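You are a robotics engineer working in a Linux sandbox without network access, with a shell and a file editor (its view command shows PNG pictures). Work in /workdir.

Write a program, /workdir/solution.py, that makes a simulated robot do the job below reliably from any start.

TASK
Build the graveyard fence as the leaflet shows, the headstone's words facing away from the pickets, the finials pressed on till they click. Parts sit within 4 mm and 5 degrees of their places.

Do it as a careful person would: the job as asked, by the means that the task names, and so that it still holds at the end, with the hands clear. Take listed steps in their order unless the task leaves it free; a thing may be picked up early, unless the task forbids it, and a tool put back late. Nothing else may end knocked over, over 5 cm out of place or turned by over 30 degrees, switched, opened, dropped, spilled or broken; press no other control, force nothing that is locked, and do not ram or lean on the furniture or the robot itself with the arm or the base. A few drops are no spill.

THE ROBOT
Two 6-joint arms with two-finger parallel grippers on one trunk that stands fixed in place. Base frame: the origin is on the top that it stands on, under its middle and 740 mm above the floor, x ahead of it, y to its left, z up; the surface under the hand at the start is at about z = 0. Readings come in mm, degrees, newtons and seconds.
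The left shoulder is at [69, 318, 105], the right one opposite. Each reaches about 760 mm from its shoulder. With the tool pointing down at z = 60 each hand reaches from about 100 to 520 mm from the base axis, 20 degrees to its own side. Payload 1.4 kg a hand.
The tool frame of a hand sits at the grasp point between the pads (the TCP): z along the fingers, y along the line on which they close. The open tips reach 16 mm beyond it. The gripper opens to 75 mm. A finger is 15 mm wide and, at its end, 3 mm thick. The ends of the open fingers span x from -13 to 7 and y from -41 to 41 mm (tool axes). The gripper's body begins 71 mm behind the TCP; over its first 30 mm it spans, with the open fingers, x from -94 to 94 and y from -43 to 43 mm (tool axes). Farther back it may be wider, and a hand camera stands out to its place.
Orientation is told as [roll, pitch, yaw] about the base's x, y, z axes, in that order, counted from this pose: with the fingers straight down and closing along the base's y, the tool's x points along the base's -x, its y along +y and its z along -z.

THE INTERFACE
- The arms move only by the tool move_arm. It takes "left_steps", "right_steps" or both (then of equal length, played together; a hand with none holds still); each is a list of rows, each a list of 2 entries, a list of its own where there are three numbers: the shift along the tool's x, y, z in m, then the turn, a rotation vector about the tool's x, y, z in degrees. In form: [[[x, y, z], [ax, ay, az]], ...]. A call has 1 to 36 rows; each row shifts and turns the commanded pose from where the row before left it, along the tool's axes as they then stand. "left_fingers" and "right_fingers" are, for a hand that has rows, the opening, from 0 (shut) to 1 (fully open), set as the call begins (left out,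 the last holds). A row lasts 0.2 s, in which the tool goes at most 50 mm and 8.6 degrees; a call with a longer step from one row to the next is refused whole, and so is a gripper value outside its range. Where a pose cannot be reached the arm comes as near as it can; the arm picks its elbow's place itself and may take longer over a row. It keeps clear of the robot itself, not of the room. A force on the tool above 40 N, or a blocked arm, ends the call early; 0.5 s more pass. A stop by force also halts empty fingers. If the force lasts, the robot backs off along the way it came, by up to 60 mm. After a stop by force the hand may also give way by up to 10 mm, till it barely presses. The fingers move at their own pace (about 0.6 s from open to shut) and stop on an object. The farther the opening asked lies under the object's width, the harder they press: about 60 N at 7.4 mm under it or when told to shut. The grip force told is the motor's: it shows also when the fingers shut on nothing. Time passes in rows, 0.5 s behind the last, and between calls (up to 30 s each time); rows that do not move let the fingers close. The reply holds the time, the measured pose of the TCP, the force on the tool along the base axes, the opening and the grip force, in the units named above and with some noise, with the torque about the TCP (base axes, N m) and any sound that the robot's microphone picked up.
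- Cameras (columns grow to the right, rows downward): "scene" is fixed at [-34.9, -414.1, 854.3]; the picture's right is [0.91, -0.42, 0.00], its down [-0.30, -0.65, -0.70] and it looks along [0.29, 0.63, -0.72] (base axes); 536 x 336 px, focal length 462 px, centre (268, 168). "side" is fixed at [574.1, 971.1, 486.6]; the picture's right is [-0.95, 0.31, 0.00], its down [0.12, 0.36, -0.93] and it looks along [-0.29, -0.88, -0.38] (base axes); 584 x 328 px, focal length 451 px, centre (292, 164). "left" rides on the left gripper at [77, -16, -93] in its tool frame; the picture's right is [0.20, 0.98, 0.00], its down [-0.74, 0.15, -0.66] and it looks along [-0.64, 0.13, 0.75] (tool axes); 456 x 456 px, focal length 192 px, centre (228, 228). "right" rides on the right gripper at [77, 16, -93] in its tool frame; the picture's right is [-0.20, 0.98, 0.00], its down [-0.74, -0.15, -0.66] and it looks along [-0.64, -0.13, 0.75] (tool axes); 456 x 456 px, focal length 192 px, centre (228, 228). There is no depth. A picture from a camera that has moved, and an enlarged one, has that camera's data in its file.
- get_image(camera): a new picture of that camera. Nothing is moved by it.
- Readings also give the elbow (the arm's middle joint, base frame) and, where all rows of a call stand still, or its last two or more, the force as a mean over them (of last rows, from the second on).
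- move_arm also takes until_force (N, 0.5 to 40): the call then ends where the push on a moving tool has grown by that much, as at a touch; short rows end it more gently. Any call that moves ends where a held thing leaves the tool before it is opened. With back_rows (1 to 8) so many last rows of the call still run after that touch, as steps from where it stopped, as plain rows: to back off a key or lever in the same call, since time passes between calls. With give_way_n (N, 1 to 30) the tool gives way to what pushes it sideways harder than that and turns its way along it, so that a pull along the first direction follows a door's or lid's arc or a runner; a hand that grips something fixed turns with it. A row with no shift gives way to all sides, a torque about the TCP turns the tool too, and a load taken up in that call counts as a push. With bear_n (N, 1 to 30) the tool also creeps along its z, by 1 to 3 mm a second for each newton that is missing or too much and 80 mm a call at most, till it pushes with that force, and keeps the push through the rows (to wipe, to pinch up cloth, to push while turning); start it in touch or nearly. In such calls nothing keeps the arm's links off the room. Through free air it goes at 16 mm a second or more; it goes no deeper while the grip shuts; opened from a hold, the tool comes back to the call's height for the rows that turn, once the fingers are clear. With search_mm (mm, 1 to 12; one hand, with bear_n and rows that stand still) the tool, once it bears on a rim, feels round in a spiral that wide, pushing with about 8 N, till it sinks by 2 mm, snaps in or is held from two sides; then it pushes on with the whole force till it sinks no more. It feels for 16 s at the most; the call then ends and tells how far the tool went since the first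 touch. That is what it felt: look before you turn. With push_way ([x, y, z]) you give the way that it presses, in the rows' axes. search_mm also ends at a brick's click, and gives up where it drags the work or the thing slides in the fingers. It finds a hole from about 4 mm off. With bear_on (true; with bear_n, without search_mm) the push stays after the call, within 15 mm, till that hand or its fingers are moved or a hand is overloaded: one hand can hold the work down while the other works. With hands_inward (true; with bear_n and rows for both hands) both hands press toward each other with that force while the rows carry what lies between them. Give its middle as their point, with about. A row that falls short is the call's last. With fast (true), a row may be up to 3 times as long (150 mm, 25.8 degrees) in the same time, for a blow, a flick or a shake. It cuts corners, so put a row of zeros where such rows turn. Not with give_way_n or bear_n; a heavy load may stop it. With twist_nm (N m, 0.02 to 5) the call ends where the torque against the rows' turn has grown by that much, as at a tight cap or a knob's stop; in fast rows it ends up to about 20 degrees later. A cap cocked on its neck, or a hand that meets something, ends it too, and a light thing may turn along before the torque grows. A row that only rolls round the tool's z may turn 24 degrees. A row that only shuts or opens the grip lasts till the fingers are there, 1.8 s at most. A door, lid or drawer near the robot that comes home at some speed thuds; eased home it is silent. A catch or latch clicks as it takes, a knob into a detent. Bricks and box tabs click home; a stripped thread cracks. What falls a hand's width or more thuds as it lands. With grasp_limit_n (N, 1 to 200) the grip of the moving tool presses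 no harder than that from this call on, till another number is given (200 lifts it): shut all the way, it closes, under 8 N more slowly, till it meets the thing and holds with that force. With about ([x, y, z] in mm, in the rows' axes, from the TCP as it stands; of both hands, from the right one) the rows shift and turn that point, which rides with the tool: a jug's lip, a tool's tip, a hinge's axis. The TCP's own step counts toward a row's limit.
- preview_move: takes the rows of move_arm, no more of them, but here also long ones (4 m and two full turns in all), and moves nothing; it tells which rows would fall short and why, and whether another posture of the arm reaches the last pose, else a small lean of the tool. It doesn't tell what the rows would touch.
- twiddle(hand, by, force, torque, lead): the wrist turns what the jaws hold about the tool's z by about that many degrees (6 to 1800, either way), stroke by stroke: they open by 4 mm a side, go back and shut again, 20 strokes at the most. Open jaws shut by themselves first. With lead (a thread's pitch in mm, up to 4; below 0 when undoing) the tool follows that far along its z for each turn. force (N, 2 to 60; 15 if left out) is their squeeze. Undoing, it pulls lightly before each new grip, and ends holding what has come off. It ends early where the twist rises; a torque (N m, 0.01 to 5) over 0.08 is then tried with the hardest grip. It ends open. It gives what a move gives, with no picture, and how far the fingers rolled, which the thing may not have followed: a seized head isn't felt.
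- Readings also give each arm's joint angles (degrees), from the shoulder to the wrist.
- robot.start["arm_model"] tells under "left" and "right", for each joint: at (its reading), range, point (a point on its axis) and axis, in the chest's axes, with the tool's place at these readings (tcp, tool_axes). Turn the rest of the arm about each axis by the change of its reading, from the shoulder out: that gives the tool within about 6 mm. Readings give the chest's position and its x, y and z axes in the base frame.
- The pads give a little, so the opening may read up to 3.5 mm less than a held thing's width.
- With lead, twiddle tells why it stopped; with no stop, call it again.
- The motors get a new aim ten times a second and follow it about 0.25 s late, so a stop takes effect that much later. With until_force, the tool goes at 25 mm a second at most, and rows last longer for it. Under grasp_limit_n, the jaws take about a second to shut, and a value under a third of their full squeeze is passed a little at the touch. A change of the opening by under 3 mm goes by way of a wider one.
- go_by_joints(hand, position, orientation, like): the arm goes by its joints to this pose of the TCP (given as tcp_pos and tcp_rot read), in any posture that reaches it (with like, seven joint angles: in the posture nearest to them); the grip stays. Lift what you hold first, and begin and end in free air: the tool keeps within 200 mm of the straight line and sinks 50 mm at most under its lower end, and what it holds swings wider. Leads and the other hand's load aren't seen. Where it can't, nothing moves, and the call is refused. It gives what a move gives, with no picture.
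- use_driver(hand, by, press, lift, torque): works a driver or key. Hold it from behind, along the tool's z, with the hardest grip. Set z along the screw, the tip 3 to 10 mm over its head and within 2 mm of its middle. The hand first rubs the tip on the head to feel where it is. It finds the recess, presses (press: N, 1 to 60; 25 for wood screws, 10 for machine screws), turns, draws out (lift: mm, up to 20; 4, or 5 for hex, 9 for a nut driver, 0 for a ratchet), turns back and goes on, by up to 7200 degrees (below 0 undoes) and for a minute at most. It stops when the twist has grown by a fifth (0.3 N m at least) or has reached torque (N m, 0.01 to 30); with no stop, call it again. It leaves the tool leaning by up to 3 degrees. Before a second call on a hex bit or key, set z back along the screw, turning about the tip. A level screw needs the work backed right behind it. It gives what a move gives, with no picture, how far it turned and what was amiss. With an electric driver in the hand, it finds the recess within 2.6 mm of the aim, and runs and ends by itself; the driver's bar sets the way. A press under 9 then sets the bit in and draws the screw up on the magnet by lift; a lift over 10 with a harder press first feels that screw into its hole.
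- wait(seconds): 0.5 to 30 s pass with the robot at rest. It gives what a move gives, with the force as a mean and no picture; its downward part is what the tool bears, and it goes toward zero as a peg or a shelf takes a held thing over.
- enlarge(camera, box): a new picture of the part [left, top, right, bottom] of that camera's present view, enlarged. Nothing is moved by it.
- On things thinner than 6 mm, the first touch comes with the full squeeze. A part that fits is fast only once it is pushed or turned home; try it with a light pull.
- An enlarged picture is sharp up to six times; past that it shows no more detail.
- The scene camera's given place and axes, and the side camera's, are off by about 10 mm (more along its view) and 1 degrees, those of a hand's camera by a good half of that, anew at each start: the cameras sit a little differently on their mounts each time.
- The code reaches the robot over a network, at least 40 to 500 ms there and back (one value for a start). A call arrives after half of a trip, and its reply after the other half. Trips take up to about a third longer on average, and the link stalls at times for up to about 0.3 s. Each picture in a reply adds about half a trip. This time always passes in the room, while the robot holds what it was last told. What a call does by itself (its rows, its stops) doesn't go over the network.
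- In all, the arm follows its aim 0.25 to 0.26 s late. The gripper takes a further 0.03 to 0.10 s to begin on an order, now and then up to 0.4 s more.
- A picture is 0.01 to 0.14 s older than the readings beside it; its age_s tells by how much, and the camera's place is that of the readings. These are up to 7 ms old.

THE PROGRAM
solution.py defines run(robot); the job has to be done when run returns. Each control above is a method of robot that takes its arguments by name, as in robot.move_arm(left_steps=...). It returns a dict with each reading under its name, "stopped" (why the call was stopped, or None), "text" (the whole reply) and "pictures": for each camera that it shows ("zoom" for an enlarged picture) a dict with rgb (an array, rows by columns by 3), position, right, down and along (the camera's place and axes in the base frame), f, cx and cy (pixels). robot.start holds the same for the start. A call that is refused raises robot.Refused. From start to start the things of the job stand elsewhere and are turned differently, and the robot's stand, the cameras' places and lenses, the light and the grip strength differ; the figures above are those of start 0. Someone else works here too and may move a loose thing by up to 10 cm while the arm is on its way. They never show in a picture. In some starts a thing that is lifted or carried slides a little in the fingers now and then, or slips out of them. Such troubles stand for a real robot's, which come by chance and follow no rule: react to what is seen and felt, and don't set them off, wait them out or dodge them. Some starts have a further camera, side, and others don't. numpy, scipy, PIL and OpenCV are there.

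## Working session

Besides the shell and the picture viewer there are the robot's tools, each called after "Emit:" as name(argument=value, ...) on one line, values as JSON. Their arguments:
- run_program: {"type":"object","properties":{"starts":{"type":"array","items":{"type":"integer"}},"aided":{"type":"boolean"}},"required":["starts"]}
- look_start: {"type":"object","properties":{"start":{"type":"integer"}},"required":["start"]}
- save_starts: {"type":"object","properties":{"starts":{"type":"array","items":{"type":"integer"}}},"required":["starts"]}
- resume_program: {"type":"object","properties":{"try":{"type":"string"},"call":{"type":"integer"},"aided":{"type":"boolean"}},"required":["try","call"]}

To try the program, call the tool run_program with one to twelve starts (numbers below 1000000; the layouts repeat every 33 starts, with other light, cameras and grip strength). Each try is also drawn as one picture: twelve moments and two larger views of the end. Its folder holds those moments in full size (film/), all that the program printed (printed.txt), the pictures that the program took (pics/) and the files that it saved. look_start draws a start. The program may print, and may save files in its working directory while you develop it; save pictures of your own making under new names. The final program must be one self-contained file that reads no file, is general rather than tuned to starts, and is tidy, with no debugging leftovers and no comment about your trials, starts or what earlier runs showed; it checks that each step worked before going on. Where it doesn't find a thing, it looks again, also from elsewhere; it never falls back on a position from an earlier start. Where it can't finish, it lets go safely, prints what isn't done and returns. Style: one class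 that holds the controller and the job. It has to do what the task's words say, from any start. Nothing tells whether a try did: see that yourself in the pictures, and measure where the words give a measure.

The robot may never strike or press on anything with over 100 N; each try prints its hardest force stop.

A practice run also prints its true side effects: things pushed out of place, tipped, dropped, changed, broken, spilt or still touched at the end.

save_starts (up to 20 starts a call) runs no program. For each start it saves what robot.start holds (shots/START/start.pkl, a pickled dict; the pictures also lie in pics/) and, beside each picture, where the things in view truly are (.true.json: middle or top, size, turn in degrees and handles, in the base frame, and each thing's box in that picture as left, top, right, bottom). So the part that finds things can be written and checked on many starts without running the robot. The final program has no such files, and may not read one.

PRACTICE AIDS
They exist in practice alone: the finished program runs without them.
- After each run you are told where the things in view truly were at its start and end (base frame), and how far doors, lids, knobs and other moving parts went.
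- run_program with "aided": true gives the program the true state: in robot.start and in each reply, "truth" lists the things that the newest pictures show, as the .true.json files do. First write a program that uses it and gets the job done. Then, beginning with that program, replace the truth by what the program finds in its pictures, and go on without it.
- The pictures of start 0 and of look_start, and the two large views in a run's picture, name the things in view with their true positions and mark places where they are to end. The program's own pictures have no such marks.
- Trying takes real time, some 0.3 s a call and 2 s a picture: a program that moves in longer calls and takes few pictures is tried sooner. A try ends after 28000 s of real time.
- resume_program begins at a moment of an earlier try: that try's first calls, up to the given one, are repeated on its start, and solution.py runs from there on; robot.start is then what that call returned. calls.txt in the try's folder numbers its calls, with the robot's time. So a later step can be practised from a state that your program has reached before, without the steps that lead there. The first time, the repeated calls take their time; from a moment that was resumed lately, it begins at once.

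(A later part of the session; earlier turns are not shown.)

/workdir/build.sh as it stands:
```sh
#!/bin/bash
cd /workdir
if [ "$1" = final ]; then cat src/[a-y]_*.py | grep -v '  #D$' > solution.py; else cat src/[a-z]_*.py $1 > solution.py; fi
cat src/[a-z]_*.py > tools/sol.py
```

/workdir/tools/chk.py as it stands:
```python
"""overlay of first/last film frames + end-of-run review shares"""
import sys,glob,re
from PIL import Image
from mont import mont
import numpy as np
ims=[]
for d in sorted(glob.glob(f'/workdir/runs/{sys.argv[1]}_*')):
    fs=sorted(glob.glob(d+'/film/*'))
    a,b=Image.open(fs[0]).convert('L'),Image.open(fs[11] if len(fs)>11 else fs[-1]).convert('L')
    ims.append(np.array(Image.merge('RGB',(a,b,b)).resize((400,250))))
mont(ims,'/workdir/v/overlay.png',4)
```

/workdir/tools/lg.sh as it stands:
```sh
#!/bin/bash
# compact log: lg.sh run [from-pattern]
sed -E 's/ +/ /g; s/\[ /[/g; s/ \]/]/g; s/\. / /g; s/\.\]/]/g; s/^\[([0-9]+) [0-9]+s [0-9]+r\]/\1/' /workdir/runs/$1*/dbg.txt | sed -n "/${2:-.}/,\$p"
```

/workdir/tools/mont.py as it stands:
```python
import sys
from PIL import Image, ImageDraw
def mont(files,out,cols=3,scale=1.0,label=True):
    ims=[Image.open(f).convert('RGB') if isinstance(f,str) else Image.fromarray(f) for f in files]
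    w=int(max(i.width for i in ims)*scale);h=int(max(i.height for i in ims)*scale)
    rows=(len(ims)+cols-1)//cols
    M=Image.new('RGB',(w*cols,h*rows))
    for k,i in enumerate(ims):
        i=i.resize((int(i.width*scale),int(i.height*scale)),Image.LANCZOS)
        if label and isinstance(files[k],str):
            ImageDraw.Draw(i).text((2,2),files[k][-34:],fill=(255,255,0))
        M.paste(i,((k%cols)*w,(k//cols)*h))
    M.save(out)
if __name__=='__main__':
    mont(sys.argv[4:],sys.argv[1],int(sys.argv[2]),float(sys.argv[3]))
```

Emit:
resume_program(try="057_start733", call=32)

```text
start 733: the program crashed; ended at 107 s after 39 calls; force stops 0; side effects: none; picture: runs/058_start733/film.png
truly, at the start (base frame, mm): short picket middle [222.0, 353.0, 74.0], turned -90.0 degrees; tall picket middle [278.0, 353.0, 89.0], turned -90.0 degrees; tall picket middle [278.0, 297.0, 89.0], turned -81.0 degrees; short picket middle [222.0, 297.0, 74.0], turned -90.0 degrees; fence cross rail middle [376.0, 172.0, 6.0], turned 75.0 degrees; small headstone middle [330.0, -85.0, 44.0], turned -90.0 degrees; finial middle [221.0, -54.0, 24.0], turned -69.0 degrees; finial middle [36.0, 95.0, 24.0], turned -156.0 degrees; finial middle [75.0, -33.0, 24.0], turned 91.0 degrees; finial middle [85.0, 97.0, 24.0], turned 166.0 degrees; bat head middle [312.0, -223.0, 25.0], turned -150.0 degrees; right bat wing middle [234.0, -277.0, 8.0], turned 180.0 degrees; bat body middle [257.0, -435.0, 42.0], turned 180.0 degrees; bat leaflet middle [614.0, -435.0, 133.0], turned -90.0 degrees; fence leaflet middle [623.0, 83.0, 133.0], turned -90.0 degrees
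truly, at the end (base frame, mm): short picket middle [222.0, 353.0, 74.0], turned -90.0 degrees; tall picket middle [278.0, 353.0, 89.0], turned -90.0 degrees; tall picket middle [278.0, 297.0, 89.0], turned -81.0 degrees; short picket middle [256.0, 30.0, 80.0], turned 179.0 degrees; fence cross rail middle [376.0, 172.0, 6.0], turned 75.0 degrees; small headstone middle [330.0, -85.0, 44.0], turned -90.0 degrees; finial middle [221.0, -54.0, 24.0], turned -69.0 degrees; finial middle [36.0, 95.0, 24.0], turned -156.0 degrees; finial middle [75.0, -33.0, 24.0], turned 91.0 degrees; finial middle [85.0, 97.0, 24.0], turned 166.0 degrees; bat head middle [312.0, -223.0, 25.0], turned -150.0 degrees; right bat wing middle [234.0, -277.0, 8.0], turned 180.0 degrees; fence leaflet middle [623.0, 83.0, 133.0], turned -90.0 degrees
Traceback (most recent call last):
  File "solution.py", line 1924, in insist
    if step(*args):
       ~~~~^^^^^^^
  File "solution.py", line 1976, in fit_part
    self.take(name, plans)
    ~~~~~~~~~^^^^^^^^^^^^^
  File "solution.py", line 1671, in take
    raise RuntimeError(f"{name} can't be reached")
RuntimeError: finial 0 can't be reached

During handling of the above exception, another exception occurred:

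Traceback (most recent call last):
  File "solution.py", line 2115, in run
    b.note("RESULT", b.insist(b.fit_part, "finial 0")); b.park()
                     ~~~~~~~~^^^^^^^^^^^^^^^^^^^^^^^^
  File "solution.py", line 1929, in insist
    self.checkpoint("")  #D
    ~~~~~~~~~~~~~~~^^^^
  File "solution.py", line 2103, in _checkpoint
    pickle.dump({k: v if k != "lens" else {c: {a: b for a, b in p.items() if a in ("f", "cx", "cy", "size", "camera")} for c, p in v.items()} for k, v in self.__dict__.items() if k not in ("robot", "reply")}, open(f"ck_{_N[1]:04d}.pkl", "wb"))
    ~~~~~~~~~~~^^^^^^^^^^^^^^^^^^^^^^^^^^^^^^^^^^^^^^^^^^^^^^^^^^^^^^^^^^^^^^^^^^^^^^^^^^^^^^^^^^^^^^^^^^^^^^^^^^^^^^^^^^^^^^^^^^^^^^^^^^^^^^^^^^^^^^^^^^^^^^^^^^^^^^^^^^^^^^^^^^^^^^^^^^^^^^^^^^^^^^^^^^^^^^^^^^^^^^^^^^^^^^^^^^^^^^^^^^^^^^^^^^^^
AttributeError: Can't get local object 'run.<locals>.barred'
```

```bash
cd /workdir && tools/lg.sh 058 | grep -E 'RESULT|RELOC|MISHAP|preview|!!' | cut -c1-170 | uniq | head -30; ./build.sh final
```

```text
70 RESULT True short 0
70 MISHAP finial 0 can't be reached 30.6 [233.7 24.4 182.5]
```

```bash
cd /workdir && cat build.sh && cat /tmp/exp.py && ls && wc -l solution.py
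```

```text
#!/bin/bash
cd /workdir
if [ "$1" = final ]; then cat src/[a-y]_*.py | grep -v '  #D$' > solution.py; else cat src/[a-z]_*.py $1 > solution.py; fi
cat src/[a-z]_*.py > tools/sol.py
def run(robot):
    b = FenceBuilder.__new__(FenceBuilder); b.__dict__.update(pickle.load(open("/workdir/runs/057_start733/ck_0032.pkl", "rb")))
    b.robot, b.reply = _Counter(robot), robot.start; _N[1] = 32
    spot, travel = b.middle("finial 0"), b.travel
    def barred(column, opening=None):
        if b.side == "left" and np.linalg.norm(b.frames("left", column[-1])[6][:3, 3] - spot) < 30: return False
        return travel(column, opening)
    b.travel = barred
    b.note("RESULT", b.insist(b.fit_part, "short 0"), b.seats["finial 0"][0])
    if b.seats["finial 0"][0] != "short 0": b.insist(b.fit_part, "short 1")
    b.note("RESULT", b.insist(b.fit_part, "finial 0")); b.park()
build.sh
drop.py
exp.py
final_v1.py
final_v3.py
final_v4.py
final_v5.py
final_v6.py
pics
runs
shots
solution.py
src
src_bak1
src_bak2
src_bak3
src_bak4
src_v1
src_v2
src_v3
src_v5
start0
surv.py
tools
v
2034 solution.py
```

```bash
cd /workdir && cp solution.py final_v7.py && sed -i 's/^def run(robot):$/def run(robot):\n    FenceBuilder.checkpoint = lambda *a: None/' /tmp/exp.py && ./build.sh /tmp/exp.py && diff final_v6.py final_v7.py
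```

```text
1650c1650
<         grip = next((grip for _, grip, column in plans[:14]
---
>         grip = next((grip for _, grip, column in plans[:60]
1652a1653
>             self.misses.update([(name, "reach"), (name, self.side)])
1653a1655
>         self.misses[name, "reach"] = 0
1945c1947
<             if not plans and not self.started(name):
---
>             if (not plans or self.misses[name, "reach"] >= 2) and not self.started(name):
```

Emit:
resume_program(try="057_start733", call=32)

```text
start 733: the program ran to its end; ended at 317 s after 156 calls; force stops 0; side effects: none; picture: runs/059_start733/film.png
truly, at the start (base frame, mm): short picket middle [222.0, 353.0, 74.0], turned -90.0 degrees; tall picket middle [278.0, 353.0, 89.0], turned -90.0 degrees; tall picket middle [278.0, 297.0, 89.0], turned -81.0 degrees; short picket middle [222.0, 297.0, 74.0], turned -90.0 degrees; fence cross rail middle [376.0, 172.0, 6.0], turned 75.0 degrees; small headstone middle [330.0, -85.0, 44.0], turned -90.0 degrees; finial middle [221.0, -54.0, 24.0], turned -69.0 degrees; finial middle [36.0, 95.0, 24.0], turned -156.0 degrees; finial middle [75.0, -33.0, 24.0], turned 91.0 degrees; finial middle [85.0, 97.0, 24.0], turned 166.0 degrees; bat head middle [312.0, -223.0, 25.0], turned -150.0 degrees; right bat wing middle [234.0, -277.0, 8.0], turned 180.0 degrees; bat body middle [257.0, -435.0, 42.0], turned 180.0 degrees; bat leaflet middle [614.0, -435.0, 133.0], turned -90.0 degrees; fence leaflet middle [623.0, 83.0, 133.0], turned -90.0 degrees
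truly, at the end (base frame, mm): short picket middle [222.0, 353.0, 74.0], turned -90.0 degrees; tall picket middle [278.0, 353.0, 89.0], turned -90.0 degrees; tall picket middle [278.0, 297.0, 89.0], turned -81.0 degrees; short picket middle [256.0, 30.0, 80.0], turned 178.0 degrees; fence cross rail middle [376.0, 172.0, 6.0], turned 75.0 degrees; small headstone middle [330.0, -85.0, 44.0], turned -90.0 degrees; finial middle [221.0, -54.0, 24.0], turned -69.0 degrees; finial middle [36.0, 95.0, 24.0], turned -156.0 degrees; finial middle [256.0, 30.0, 157.0], turned 46.0 degrees; finial middle [85.0, 97.0, 24.0], turned 166.0 degrees
Setback: finial 0 can't be reached
```

```bash
cd /workdir && tools/lg.sh 059 | grep -E 'RESULT|RELOC|MISHAP|Setback' | cut -c1-200; ./build.sh final; cmp solution.py final_v7.py; awk 'length>100' solution.py | wc -l
```

```text
79 RESULT True short 0
79 MISHAP finial 0 can't be reached 30.6 [235.3 22.7 185]
80 MISHAP finial 0 can't be reached 30.6 [236.1 22.3 184.9]
90 RELOCATE finial 0 right 8 [80 -20 0 -0 -0 -108.9]
185 RESULT True
0
```

Emit:
run_program(starts=[733,743,746,748,749,751,752,754,755,756,758])

```text
start 733: the program ran to its end; ended at 699 s after 510 calls; force stops 0; side effects: none; picture: runs/060_start733/film.png
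truly, at the start (base frame, mm): short picket middle [222.0, 353.0, 74.0], turned -90.0 degrees; tall picket middle [278.0, 353.0, 89.0], turned -90.0 degrees; tall picket middle [278.0, 297.0, 89.0], turned -81.0 degrees; short picket middle [222.0, 297.0, 74.0], turned -90.0 degrees; fence cross rail middle [376.0, 172.0, 6.0], turned 75.0 degrees; small headstone middle [330.0, -85.0, 44.0], turned -90.0 degrees; finial middle [221.0, -54.0, 24.0], turned -69.0 degrees; finial middle [36.0, 95.0, 24.0], turned -156.0 degrees; finial middle [75.0, -33.0, 24.0], turned 91.0 degrees; finial middle [85.0, 97.0, 24.0], turned 166.0 degrees; bat head middle [312.0, -223.0, 25.0], turned -150.0 degrees; right bat wing middle [234.0, -277.0, 8.0], turned 180.0 degrees; bat body middle [257.0, -435.0, 42.0], turned 180.0 degrees; bat leaflet middle [614.0, -435.0, 133.0], turned -90.0 degrees; fence leaflet middle [623.0, 83.0, 133.0], turned -90.0 degrees
truly, at the end (base frame, mm): short picket middle [256.0, 210.0, 80.0], turned -162.0 degrees; tall picket middle [256.0, 150.0, 95.0], turned -153.0 degrees; tall picket middle [256.0, 90.0, 95.0], turned -145.0 degrees; short picket middle [256.0, 30.0, 80.0], turned -150.0 degrees; fence cross rail middle [256.0, 120.0, 116.0], turned 90.0 degrees; small headstone middle [216.0, 120.0, 50.0], turned -89.0 degrees; finial middle [256.0, 210.0, 157.0], turned -24.0 degrees; finial middle [256.0, 150.0, 187.0], turned -124.0 degrees; finial middle [256.0, 30.0, 157.0], turned -148.0 degrees; finial middle [256.0, 90.0, 187.0], turned -114.0 degrees
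Setback: stopped in row 8 (left hand): the held thing left the tool; the commanded pose is now the measured one
The fence is built.

start 743: the program ran to its end; ended at 997 s after 512 calls; force stops 0; side effects: none; picture: runs/060_start743/film.png
truly, at the start (base frame, mm): short picket middle [222.0, 353.0, 74.0], turned -90.0 degrees; tall picket middle [278.0, 353.0, 89.0], turned -90.0 degrees; tall picket middle [278.0, 297.0, 89.0], turned -81.0 degrees; short picket middle [222.0, 297.0, 74.0], turned -90.0 degrees; fence cross rail middle [140.0, 234.0, 6.0], turned 90.0 degrees; small headstone middle [330.0, -85.0, 44.0], turned -90.0 degrees; finial middle [75.0, -158.0, 24.0], turned -39.0 degrees; finial middle [333.0, -6.0, 24.0], turned -134.0 degrees; finial middle [162.0, -32.0, 24.0], turned 108.0 degrees; finial middle [398.0, 66.0, 24.0], turned -5.0 degrees; bat head middle [312.0, -223.0, 25.0], turned -150.0 degrees; fence leaflet middle [561.0, 182.0, 133.0], turned -96.0 degrees; right bat wing middle [234.0, -277.0, 8.0], turned 180.0 degrees; bat body middle [257.0, -435.0, 42.0], turned 180.0 degrees; bat leaflet middle [614.0, -435.0, 133.0], turned -90.0 degrees
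truly, at the end (base frame, mm): short picket middle [256.0, 210.0, 80.0], turned -105.0 degrees; tall picket middle [256.0, 150.0, 95.0], turned -133.0 degrees; tall picket middle [256.0, 90.0, 95.0], turned -141.0 degrees; short picket middle [256.0, 30.0, 80.0], turned -150.0 degrees; fence cross rail middle [255.0, 120.0, 116.0], turned -90.0 degrees; small headstone middle [216.0, 120.0, 50.0], turned -89.0 degrees; finial middle [256.0, 210.0, 157.0], turned 34.0 degrees; finial middle [256.0, 30.0, 157.0], turned -99.0 degrees; finial middle [256.0, 90.0, 187.0], turned 113.0 degrees; finial middle [256.0, 150.0, 187.0], turned 17.0 degrees; bat body middle [257.0, -435.0, 42.0], turned 180.0 degrees
Setback: there is no way to set rail down
The fence is built.

start 746: the program ran to its end; ended at 724 s after 500 calls; force stops 0; side effects: none; picture: runs/060_start746/film.png
truly, at the start (base frame, mm): short picket middle [222.0, 553.0, 74.0], turned -90.0 degrees; tall picket middle [278.0, 553.0, 89.0], turned -90.0 degrees; tall picket middle [278.0, 497.0, 89.0], turned -90.0 degrees; short picket middle [222.0, 497.0, 74.0], turned -90.0 degrees; fence cross rail middle [400.0, 345.0, 6.0], turned 52.0 degrees; small headstone middle [330.0, 115.0, 44.0], turned -90.0 degrees; finial middle [460.0, 170.0, 24.0], turned 151.0 degrees; finial middle [161.0, 265.0, 24.0], turned -60.0 degrees; finial middle [157.0, 31.0, 24.0], turned -20.0 degrees; finial middle [36.0, 115.0, 24.0], turned -52.0 degrees; bat body middle [257.0, -235.0, 42.0], turned -180.0 degrees; bat leaflet middle [614.0, -235.0, 133.0], turned -90.0 degrees; fence leaflet middle [625.0, 333.0, 133.0], turned -89.0 degrees; right bat wing middle [234.0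, -76.0, 8.0], turned 180.0 degrees; bat head middle [312.0, -23.0, 25.0], turned -150.0 degrees
truly, at the end (base frame, mm): short picket middle [256.0, 230.0, 80.0], turned -146.0 degrees; tall picket middle [256.0, 290.0, 95.0], turned -170.0 degrees; tall picket middle [256.0, 350.0, 95.0], turned -150.0 degrees; short picket middle [256.0, 410.0, 80.0], turned -124.0 degrees; fence cross rail middle [256.0, 320.0, 116.0], turned 90.0 degrees; small headstone middle [216.0, 320.0, 50.0], turned -91.0 degrees; finial middle [256.0, 290.0, 187.0], turned 166.0 degrees; finial middle [256.0, 350.0, 187.0], turned -95.0 degrees; finial middle [256.0, 410.0, 157.0], turned 66.0 degrees; finial middle [256.0, 230.0, 157.0], turned -4.0 degrees
The fence is built.

start 748: the program ran to its end; ended at 626 s after 466 calls; force stops 0; side effects: none; picture: runs/060_start748/film.png
truly, at the start (base frame, mm): short picket middle [222.0, 403.0, 74.0], turned -90.0 degrees; tall picket middle [278.0, 403.0, 89.0], turned -90.0 degrees; tall picket middle [278.0, 347.0, 89.0], turned -90.0 degrees; short picket middle [222.0, 347.0, 74.0], turned -90.0 degrees; fence cross rail middle [383.0, 219.0, 6.0], turned 105.0 degrees; small headstone middle [330.0, -35.0, 44.0], turned -90.0 degrees; finial middle [147.0, -69.0, 24.0], turned 128.0 degrees; finial middle [479.0, -87.0, 24.0], turned -82.0 degrees; finial middle [375.0, 62.0, 24.0], turned 102.0 degrees; finial middle [136.0, 97.0, 24.0], turned -152.0 degrees; bat head middle [312.0, -173.0, 25.0], turned -150.0 degrees; bat body middle [257.0, -385.0, 42.0], turned -180.0 degrees; right bat wing middle [234.0, -226.0, 8.0], turned 180.0 degrees; bat leaflet middle [614.0, -385.0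, 133.0], turned -90.0 degrees
truly, at the end (base frame, mm): short picket middle [256.0, 260.0, 80.0], turned -177.0 degrees; tall picket middle [256.0, 200.0, 95.0], turned -136.0 degrees; tall picket middle [256.0, 140.0, 95.0], turned -152.0 degrees; short picket middle [256.0, 80.0, 80.0], turned 176.0 degrees; fence cross rail middle [256.0, 169.0, 116.0], turned 90.0 degrees; small headstone middle [216.0, 170.0, 50.0], turned -90.0 degrees; finial middle [256.0, 80.0, 157.0], turned 146.0 degrees; finial middle [256.0, 260.0, 157.0], turned -51.0 degrees; finial middle [256.0, 200.0, 187.0], turned 147.0 degrees; finial middle [256.0, 140.0, 187.0], turned -104.0 degrees; bat body middle [257.0, -385.0, 42.0], turned -180.0 degrees
The fence is built.

start 749: the program ran to its end; ended at 719 s after 437 calls; force stops 0; side effects: none; picture: runs/060_start749/film.png
truly, at the start (base frame, mm): short picket middle [222.0, 553.0, 74.0], turned -90.0 degrees; tall picket middle [278.0, 553.0, 89.0], turned -90.0 degrees; tall picket middle [278.0, 497.0, 89.0], turned -90.0 degrees; short picket middle [222.0, 497.0, 74.0], turned -90.0 degrees; fence cross rail middle [391.0, 299.0, 6.0], turned 104.0 degrees; small headstone middle [330.0, 115.0, 44.0], turned -90.0 degrees; finial middle [252.0, 30.0, 24.0], turned -114.0 degrees; finial middle [111.0, 11.0, 24.0], turned -109.0 degrees; finial middle [27.0, 166.0, 24.0], turned -32.0 degrees; finial middle [158.0, 343.0, 24.0], turned 47.0 degrees; bat body middle [257.0, -235.0, 42.0], turned -180.0 degrees; fence leaflet middle [602.0, 318.0, 133.0], turned -90.0 degrees; bat leaflet middle [614.0, -235.0, 133.0], turned -90.0 degrees; right bat wing middle [234.0, -76.0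, 8.0], turned 180.0 degrees; bat head middle [312.0, -23.0, 25.0], turned -150.0 degrees
truly, at the end (base frame, mm): short picket middle [256.0, 230.0, 80.0], turned -149.0 degrees; tall picket middle [256.0, 290.0, 95.0], turned -167.0 degrees; tall picket middle [256.0, 350.0, 95.0], turned -152.0 degrees; short picket middle [256.0, 410.0, 80.0], turned -148.0 degrees; fence cross rail middle [256.0, 320.0, 116.0], turned 90.0 degrees; small headstone middle [216.0, 320.0, 50.0], turned -90.0 degrees; finial middle [256.0, 230.0, 157.0], turned -73.0 degrees; finial middle [256.0, 410.0, 157.0], turned 73.0 degrees; finial middle [256.0, 350.0, 187.0], turned 26.0 degrees; finial middle [256.0, 290.0, 187.0], turned -59.0 degrees
The fence is built.

start 751: the program ran to its end; ended at 612 s after 411 calls; force stops 0; side effects: none; picture: runs/060_start751/film.png
truly, at the start (base frame, mm): short picket middle [222.0, 353.0, 74.0], turned -90.0 degrees; tall picket middle [278.0, 353.0, 89.0], turned -90.0 degrees; tall picket middle [279.0, 297.0, 89.0], turned -81.0 degrees; short picket middle [222.0, 297.0, 74.0], turned -90.0 degrees; fence cross rail middle [326.0, 124.0, 6.0], turned -90.0 degrees; small headstone middle [330.0, -85.0, 44.0], turned -90.0 degrees; finial middle [385.0, 255.0, 24.0], turned 9.0 degrees; finial middle [180.0, -67.0, 24.0], turned -120.0 degrees; finial middle [57.0, 75.0, 24.0], turned 102.0 degrees; finial middle [157.0, 63.0, 24.0], turned -51.0 degrees; bat head middle [312.0, -223.0, 25.0], turned -150.0 degrees; right bat wing middle [234.0, -277.0, 8.0], turned 180.0 degrees; fence leaflet middle [579.0, 180.0, 133.0], turned -85.0 degrees; bat body middle [257.0, -435.0, 42.0],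 turned 180.0 degrees; bat leaflet middle [614.0, -435.0, 133.0], turned -90.0 degrees
truly, at the end (base frame, mm): short picket middle [256.0, 210.0, 80.0], turned -165.0 degrees; tall picket middle [256.0, 150.0, 95.0], turned -136.0 degrees; tall picket middle [256.0, 90.0, 95.0], turned -141.0 degrees; short picket middle [256.0, 30.0, 80.0], turned -167.0 degrees; fence cross rail middle [256.0, 120.0, 116.0], turned -90.0 degrees; small headstone middle [216.0, 120.0, 50.0], turned -90.0 degrees; finial middle [256.0, 150.0, 187.0], turned -16.0 degrees; finial middle [256.0, 30.0, 157.0], turned -86.0 degrees; finial middle [256.0, 90.0, 187.0], turned 177.0 degrees; finial middle [256.0, 210.0, 157.0], turned -51.0 degrees; bat body middle [257.0, -435.0, 42.0], turned 180.0 degrees; bat leaflet middle [614.0, -435.0, 133.0], turned -90.0 degrees
The fence is built.

start 752: the program ran to its end; ended at 758 s after 508 calls; force stops 0; side effects: none; picture: runs/060_start752/film.png
truly, at the start (base frame, mm): short picket middle [222.0, 353.0, 74.0], turned -90.0 degrees; tall picket middle [278.0, 353.0, 89.0], turned -90.0 degrees; tall picket middle [278.0, 297.0, 89.0], turned -81.0 degrees; short picket middle [222.0, 297.0, 74.0], turned -90.0 degrees; fence cross rail middle [377.0, 102.0, 6.0], turned -47.0 degrees; small headstone middle [330.0, -85.0, 44.0], turned -90.0 degrees; finial middle [482.0, -96.0, 24.0], turned -170.0 degrees; finial middle [370.0, -157.0, 24.0], turned 168.0 degrees; finial middle [62.0, -96.0, 24.0], turned 0.0 degrees; finial middle [165.0, 98.0, 24.0], turned -16.0 degrees; bat head middle [312.0, -223.0, 25.0], turned -150.0 degrees; right bat wing middle [234.0, -277.0, 8.0], turned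 180.0 degrees; fence leaflet middle [592.0, 206.0, 133.0], turned -91.0 degrees; bat body middle [257.0, -435.0, 42.0], turned 180.0 degrees; bat leaflet middle [614.0, -435.0, 133.0], turned -90.0 degrees
truly, at the end (base frame, mm): short picket middle [256.0, 210.0, 80.0], turned -165.0 degrees; tall picket middle [256.0, 150.0, 95.0], turned -150.0 degrees; tall picket middle [256.0, 90.0, 95.0], turned -143.0 degrees; short picket middle [256.0, 30.0, 80.0], turned -170.0 degrees; fence cross rail middle [256.0, 120.0, 116.0], turned -90.0 degrees; small headstone middle [216.0, 120.0, 50.0], turned -90.0 degrees; finial middle [256.0, 90.0, 187.0], turned 174.0 degrees; finial middle [256.0, 210.0, 157.0], turned -162.0 degrees; finial middle [256.0, 30.0, 157.0], turned 105.0 degrees; finial middle [256.0, 150.0, 187.0], turned -48.0 degrees; bat body middle [257.0, -435.0, 42.0], turned 180.0 degrees
The fence is built.

start 754: the program ran to its end; ended at 678 s after 441 calls; force stops 0; side effects: none; picture: runs/060_start754/film.png
truly, at the start (base frame, mm): short picket middle [222.0, 353.0, 74.0], turned -90.0 degrees; tall picket middle [278.0, 353.0, 89.0], turned -90.0 degrees; tall picket middle [278.0, 297.0, 89.0], turned -81.0 degrees; short picket middle [222.0, 297.0, 74.0], turned -90.0 degrees; fence cross rail middle [412.0, 33.0, 6.0], turned -97.0 degrees; small headstone middle [330.0, -85.0, 44.0], turned -90.0 degrees; finial middle [128.0, 183.0, 24.0], turned -57.0 degrees; finial middle [80.0, 145.0, 24.0], turned -165.0 degrees; finial middle [175.0, 81.0, 24.0], turned 61.0 degrees; finial middle [189.0, -127.0, 24.0], turned 130.0 degrees; bat head middle [312.0, -223.0, 25.0], turned -150.0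 degrees; right bat wing middle [234.0, -277.0, 8.0], turned 180.0 degrees; bat body middle [257.0, -435.0, 42.0], turned 180.0 degrees; fence leaflet middle [578.0, 146.0, 133.0], turned -95.0 degrees; bat leaflet middle [614.0, -435.0, 133.0], turned -90.0 degrees
truly, at the end (base frame, mm): short picket middle [256.0, 210.0, 80.0], turned -163.0 degrees; tall picket middle [256.0, 150.0, 95.0], turned -135.0 degrees; tall picket middle [256.0, 90.0, 95.0], turned -140.0 degrees; short picket middle [256.0, 30.0, 80.0], turned -147.0 degrees; fence cross rail middle [255.0, 119.0, 116.0], turned -90.0 degrees; small headstone middle [216.0, 120.0, 50.0], turned -89.0 degrees; finial middle [256.0, 90.0, 187.0], turned -92.0 degrees; finial middle [256.0, 210.0, 157.0], turned -169.0 degrees; finial middle [256.0, 150.0, 187.0], turned 32.0 degrees; finial middle [256.0, 30.0, 157.0], turned 159.0 degrees; bat body middle [257.0, -435.0, 42.0], turned 180.0 degrees; bat leaflet middle [614.0, -435.0, 133.0], turned -90.0 degrees
The fence is built.

start 755: the program ran to its end; ended at 643 s after 428 calls; force stops 0; side effects: none; picture: runs/060_start755/film.png
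truly, at the start (base frame, mm): short picket middle [222.0, 453.0, 74.0], turned -90.0 degrees; tall picket middle [278.0, 453.0, 89.0], turned -90.0 degrees; tall picket middle [278.0, 397.0, 89.0], turned -90.0 degrees; short picket middle [222.0, 397.0, 74.0], turned -90.0 degrees; fence cross rail middle [325.0, 237.0, 6.0], turned -88.0 degrees; small headstone middle [330.0, 15.0, 44.0], turned -90.0 degrees; finial middle [413.0, 66.0, 24.0], turned -175.0 degrees; finial middle [401.0, 298.0, 24.0], turned 28.0 degrees; finial middle [146.0, 170.0, 24.0], turned -136.0 degrees; finial middle [168.0, 72.0, 24.0], turned 92.0 degrees; bat body middle [257.0, -335.0, 42.0], turned -180.0 degrees; bat leaflet middle [614.0, -335.0, 133.0], turned -90.0 degrees; bat head middle [312.0, -123.0, 25.0], turned -150.0 degrees; right bat wing middle [234.0, -176.0, 8.0], turned 180.0 degrees
truly, at the end (base frame, mm): short picket middle [256.0, 310.0, 80.0], turned -165.0 degrees; tall picket middle [256.0, 250.0, 95.0], turned -121.0 degrees; tall picket middle [256.0, 190.0, 95.0], turned -150.0 degrees; short picket middle [256.0, 130.0, 80.0], turned 167.0 degrees; fence cross rail middle [256.0, 219.0, 116.0], turned -90.0 degrees; small headstone middle [216.0, 220.0, 50.0], turned -90.0 degrees; finial middle [256.0, 250.0, 187.0], turned -145.0 degrees; finial middle [256.0, 190.0, 187.0], turned 53.0 degrees; finial middle [256.0, 130.0, 157.0], turned -44.0 degrees; finial middle [256.0, 310.0, 157.0], turned -163.0 degrees
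The fence is built.

start 756: the program ran to its end; ended at 727 s after 434 calls; force stops 0; side effects: none; picture: runs/060_start756/film.png
truly, at the start (base frame, mm): short picket middle [222.0, 403.0, 74.0], turned -90.0 degrees; tall picket middle [278.0, 403.0, 89.0], turned -90.0 degrees; tall picket middle [278.0, 347.0, 89.0], turned -90.0 degrees; short picket middle [222.0, 347.0, 74.0], turned -90.0 degrees; fence cross rail middle [330.0, 170.0, 6.0], turned -90.0 degrees; small headstone middle [330.0, -35.0, 44.0], turned -90.0 degrees; finial middle [436.0, -4.0, 24.0], turned 87.0 degrees; finial middle [174.0, 10.0, 24.0], turned 131.0 degrees; finial middle [385.0, 195.0, 24.0], turned -165.0 degrees; finial middle [114.0, 33.0, 24.0], turned -113.0 degrees; bat head middle [312.0, -173.0, 25.0], turned -150.0 degrees; bat body middle [257.0, -385.0, 42.0], turned -180.0 degrees; right bat wing middle [234.0, -226.0, 8.0], turned 180.0 degrees; bat leaflet middle [614.0, -385.0, 133.0], turned -90.0 degrees
truly, at the end (base frame, mm): short picket middle [256.0, 260.0, 80.0], turned -121.0 degrees; tall picket middle [256.0, 200.0, 95.0], turned -150.0 degrees; tall picket middle [256.0, 140.0, 95.0], turned -150.0 degrees; short picket middle [256.0, 80.0, 80.0], turned 178.0 degrees; fence cross rail middle [256.0, 170.0, 116.0], turned -90.0 degrees; small headstone middle [216.0, 170.0, 50.0], turned -90.0 degrees; finial middle [256.0, 260.0, 157.0], turned 102.0 degrees; finial middle [256.0, 80.0, 157.0], turned 162.0 degrees; finial middle [256.0, 200.0, 187.0], turned -129.0 degrees; finial middle [256.0, 140.0, 187.0], turned -82.0 degrees; bat body middle [257.0, -385.0, 42.0], turned -180.0 degrees
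The fence is built.

start 758: the program ran to its end; ended at 614 s after 414 calls; force stops 0; side effects: none; picture: runs/060_start758/film.png
truly, at the start (base frame, mm): short picket middle [222.0, 353.0, 74.0], turned -90.0 degrees; tall picket middle [278.0, 353.0, 89.0], turned -90.0 degrees; tall picket middle [278.0, 297.0, 89.0], turned -81.0 degrees; short picket middle [222.0, 297.0, 74.0], turned -90.0 degrees; fence cross rail middle [382.0, 270.0, 6.0], turned 113.0 degrees; small headstone middle [330.0, -85.0, 44.0], turned -90.0 degrees; finial middle [78.0, 145.0, 24.0], turned 48.0 degrees; finial middle [139.0, 69.0, 24.0], turned 64.0 degrees; finial middle [174.0, -118.0, 24.0], turned 147.0 degrees; finial middle [413.0, -53.0, 24.0], turned -28.0 degrees; bat head middle [312.0, -223.0, 25.0], turned -150.0 degrees; right bat wing middle [234.0, -277.0, 8.0], turned 180.0 degrees; fence leaflet middle [608.0, 216.0, 133.0], turned -83.0 degrees; bat body middle [257.0, -435.0, 42.0], turned 180.0 degrees; bat leaflet middle [614.0, -435.0, 133.0], turned -90.0 degrees
truly, at the end (base frame, mm): short picket middle [256.0, 210.0, 80.0], turned -168.0 degrees; tall picket middle [256.0, 150.0, 95.0], turned -134.0 degrees; tall picket middle [256.0, 90.0, 95.0], turned -140.0 degrees; short picket middle [256.0, 30.0, 80.0], turned -165.0 degrees; fence cross rail middle [256.0, 119.0, 116.0], turned 90.0 degrees; small headstone middle [216.0, 120.0, 50.0], turned -89.0 degrees; finial middle [256.0, 150.0, 187.0], turned 55.0 degrees; finial middle [256.0, 90.0, 187.0], turned 60.0 degrees; finial middle [256.0, 30.0, 157.0], turned 149.0 degrees; finial middle [256.0, 210.0, 157.0], turned -11.0 degrees; bat body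 middle [257.0, -435.0, 42.0], turned 180.0 degrees
The fence is built.
```

```bash
cd /workdir && tools/py chk.py 060 2>&1 | tail -20; ls runs/060_start743; for s in 733 743 746 748 749 751 752 754 755 756 758; do echo -n "$s clicks: "; grep -ci click runs/060_start$s/calls.txt; done; head -5 runs/060_start733/calls.txt | cut -c1-250; grep -n -i -E "left the tool|thud" runs/060_start7*/calls.txt | cut -c1-250
```

```text
calls.txt
film
film.png
pics
printed.txt
solution.py
733 clicks: 0
743 clicks: 0
746 clicks: 0
748 clicks: 0
749 clicks: 0
751 clicks: 0
752 clicks: 0
754 clicks: 0
755 clicks: 0
756 clicks: 0
758 clicks: 0
1 7.9 s move_arm
2 9.8 s move_arm
3 17.0 s move_arm
4 17.3 s get_image
5 25.9 s enlarge
```

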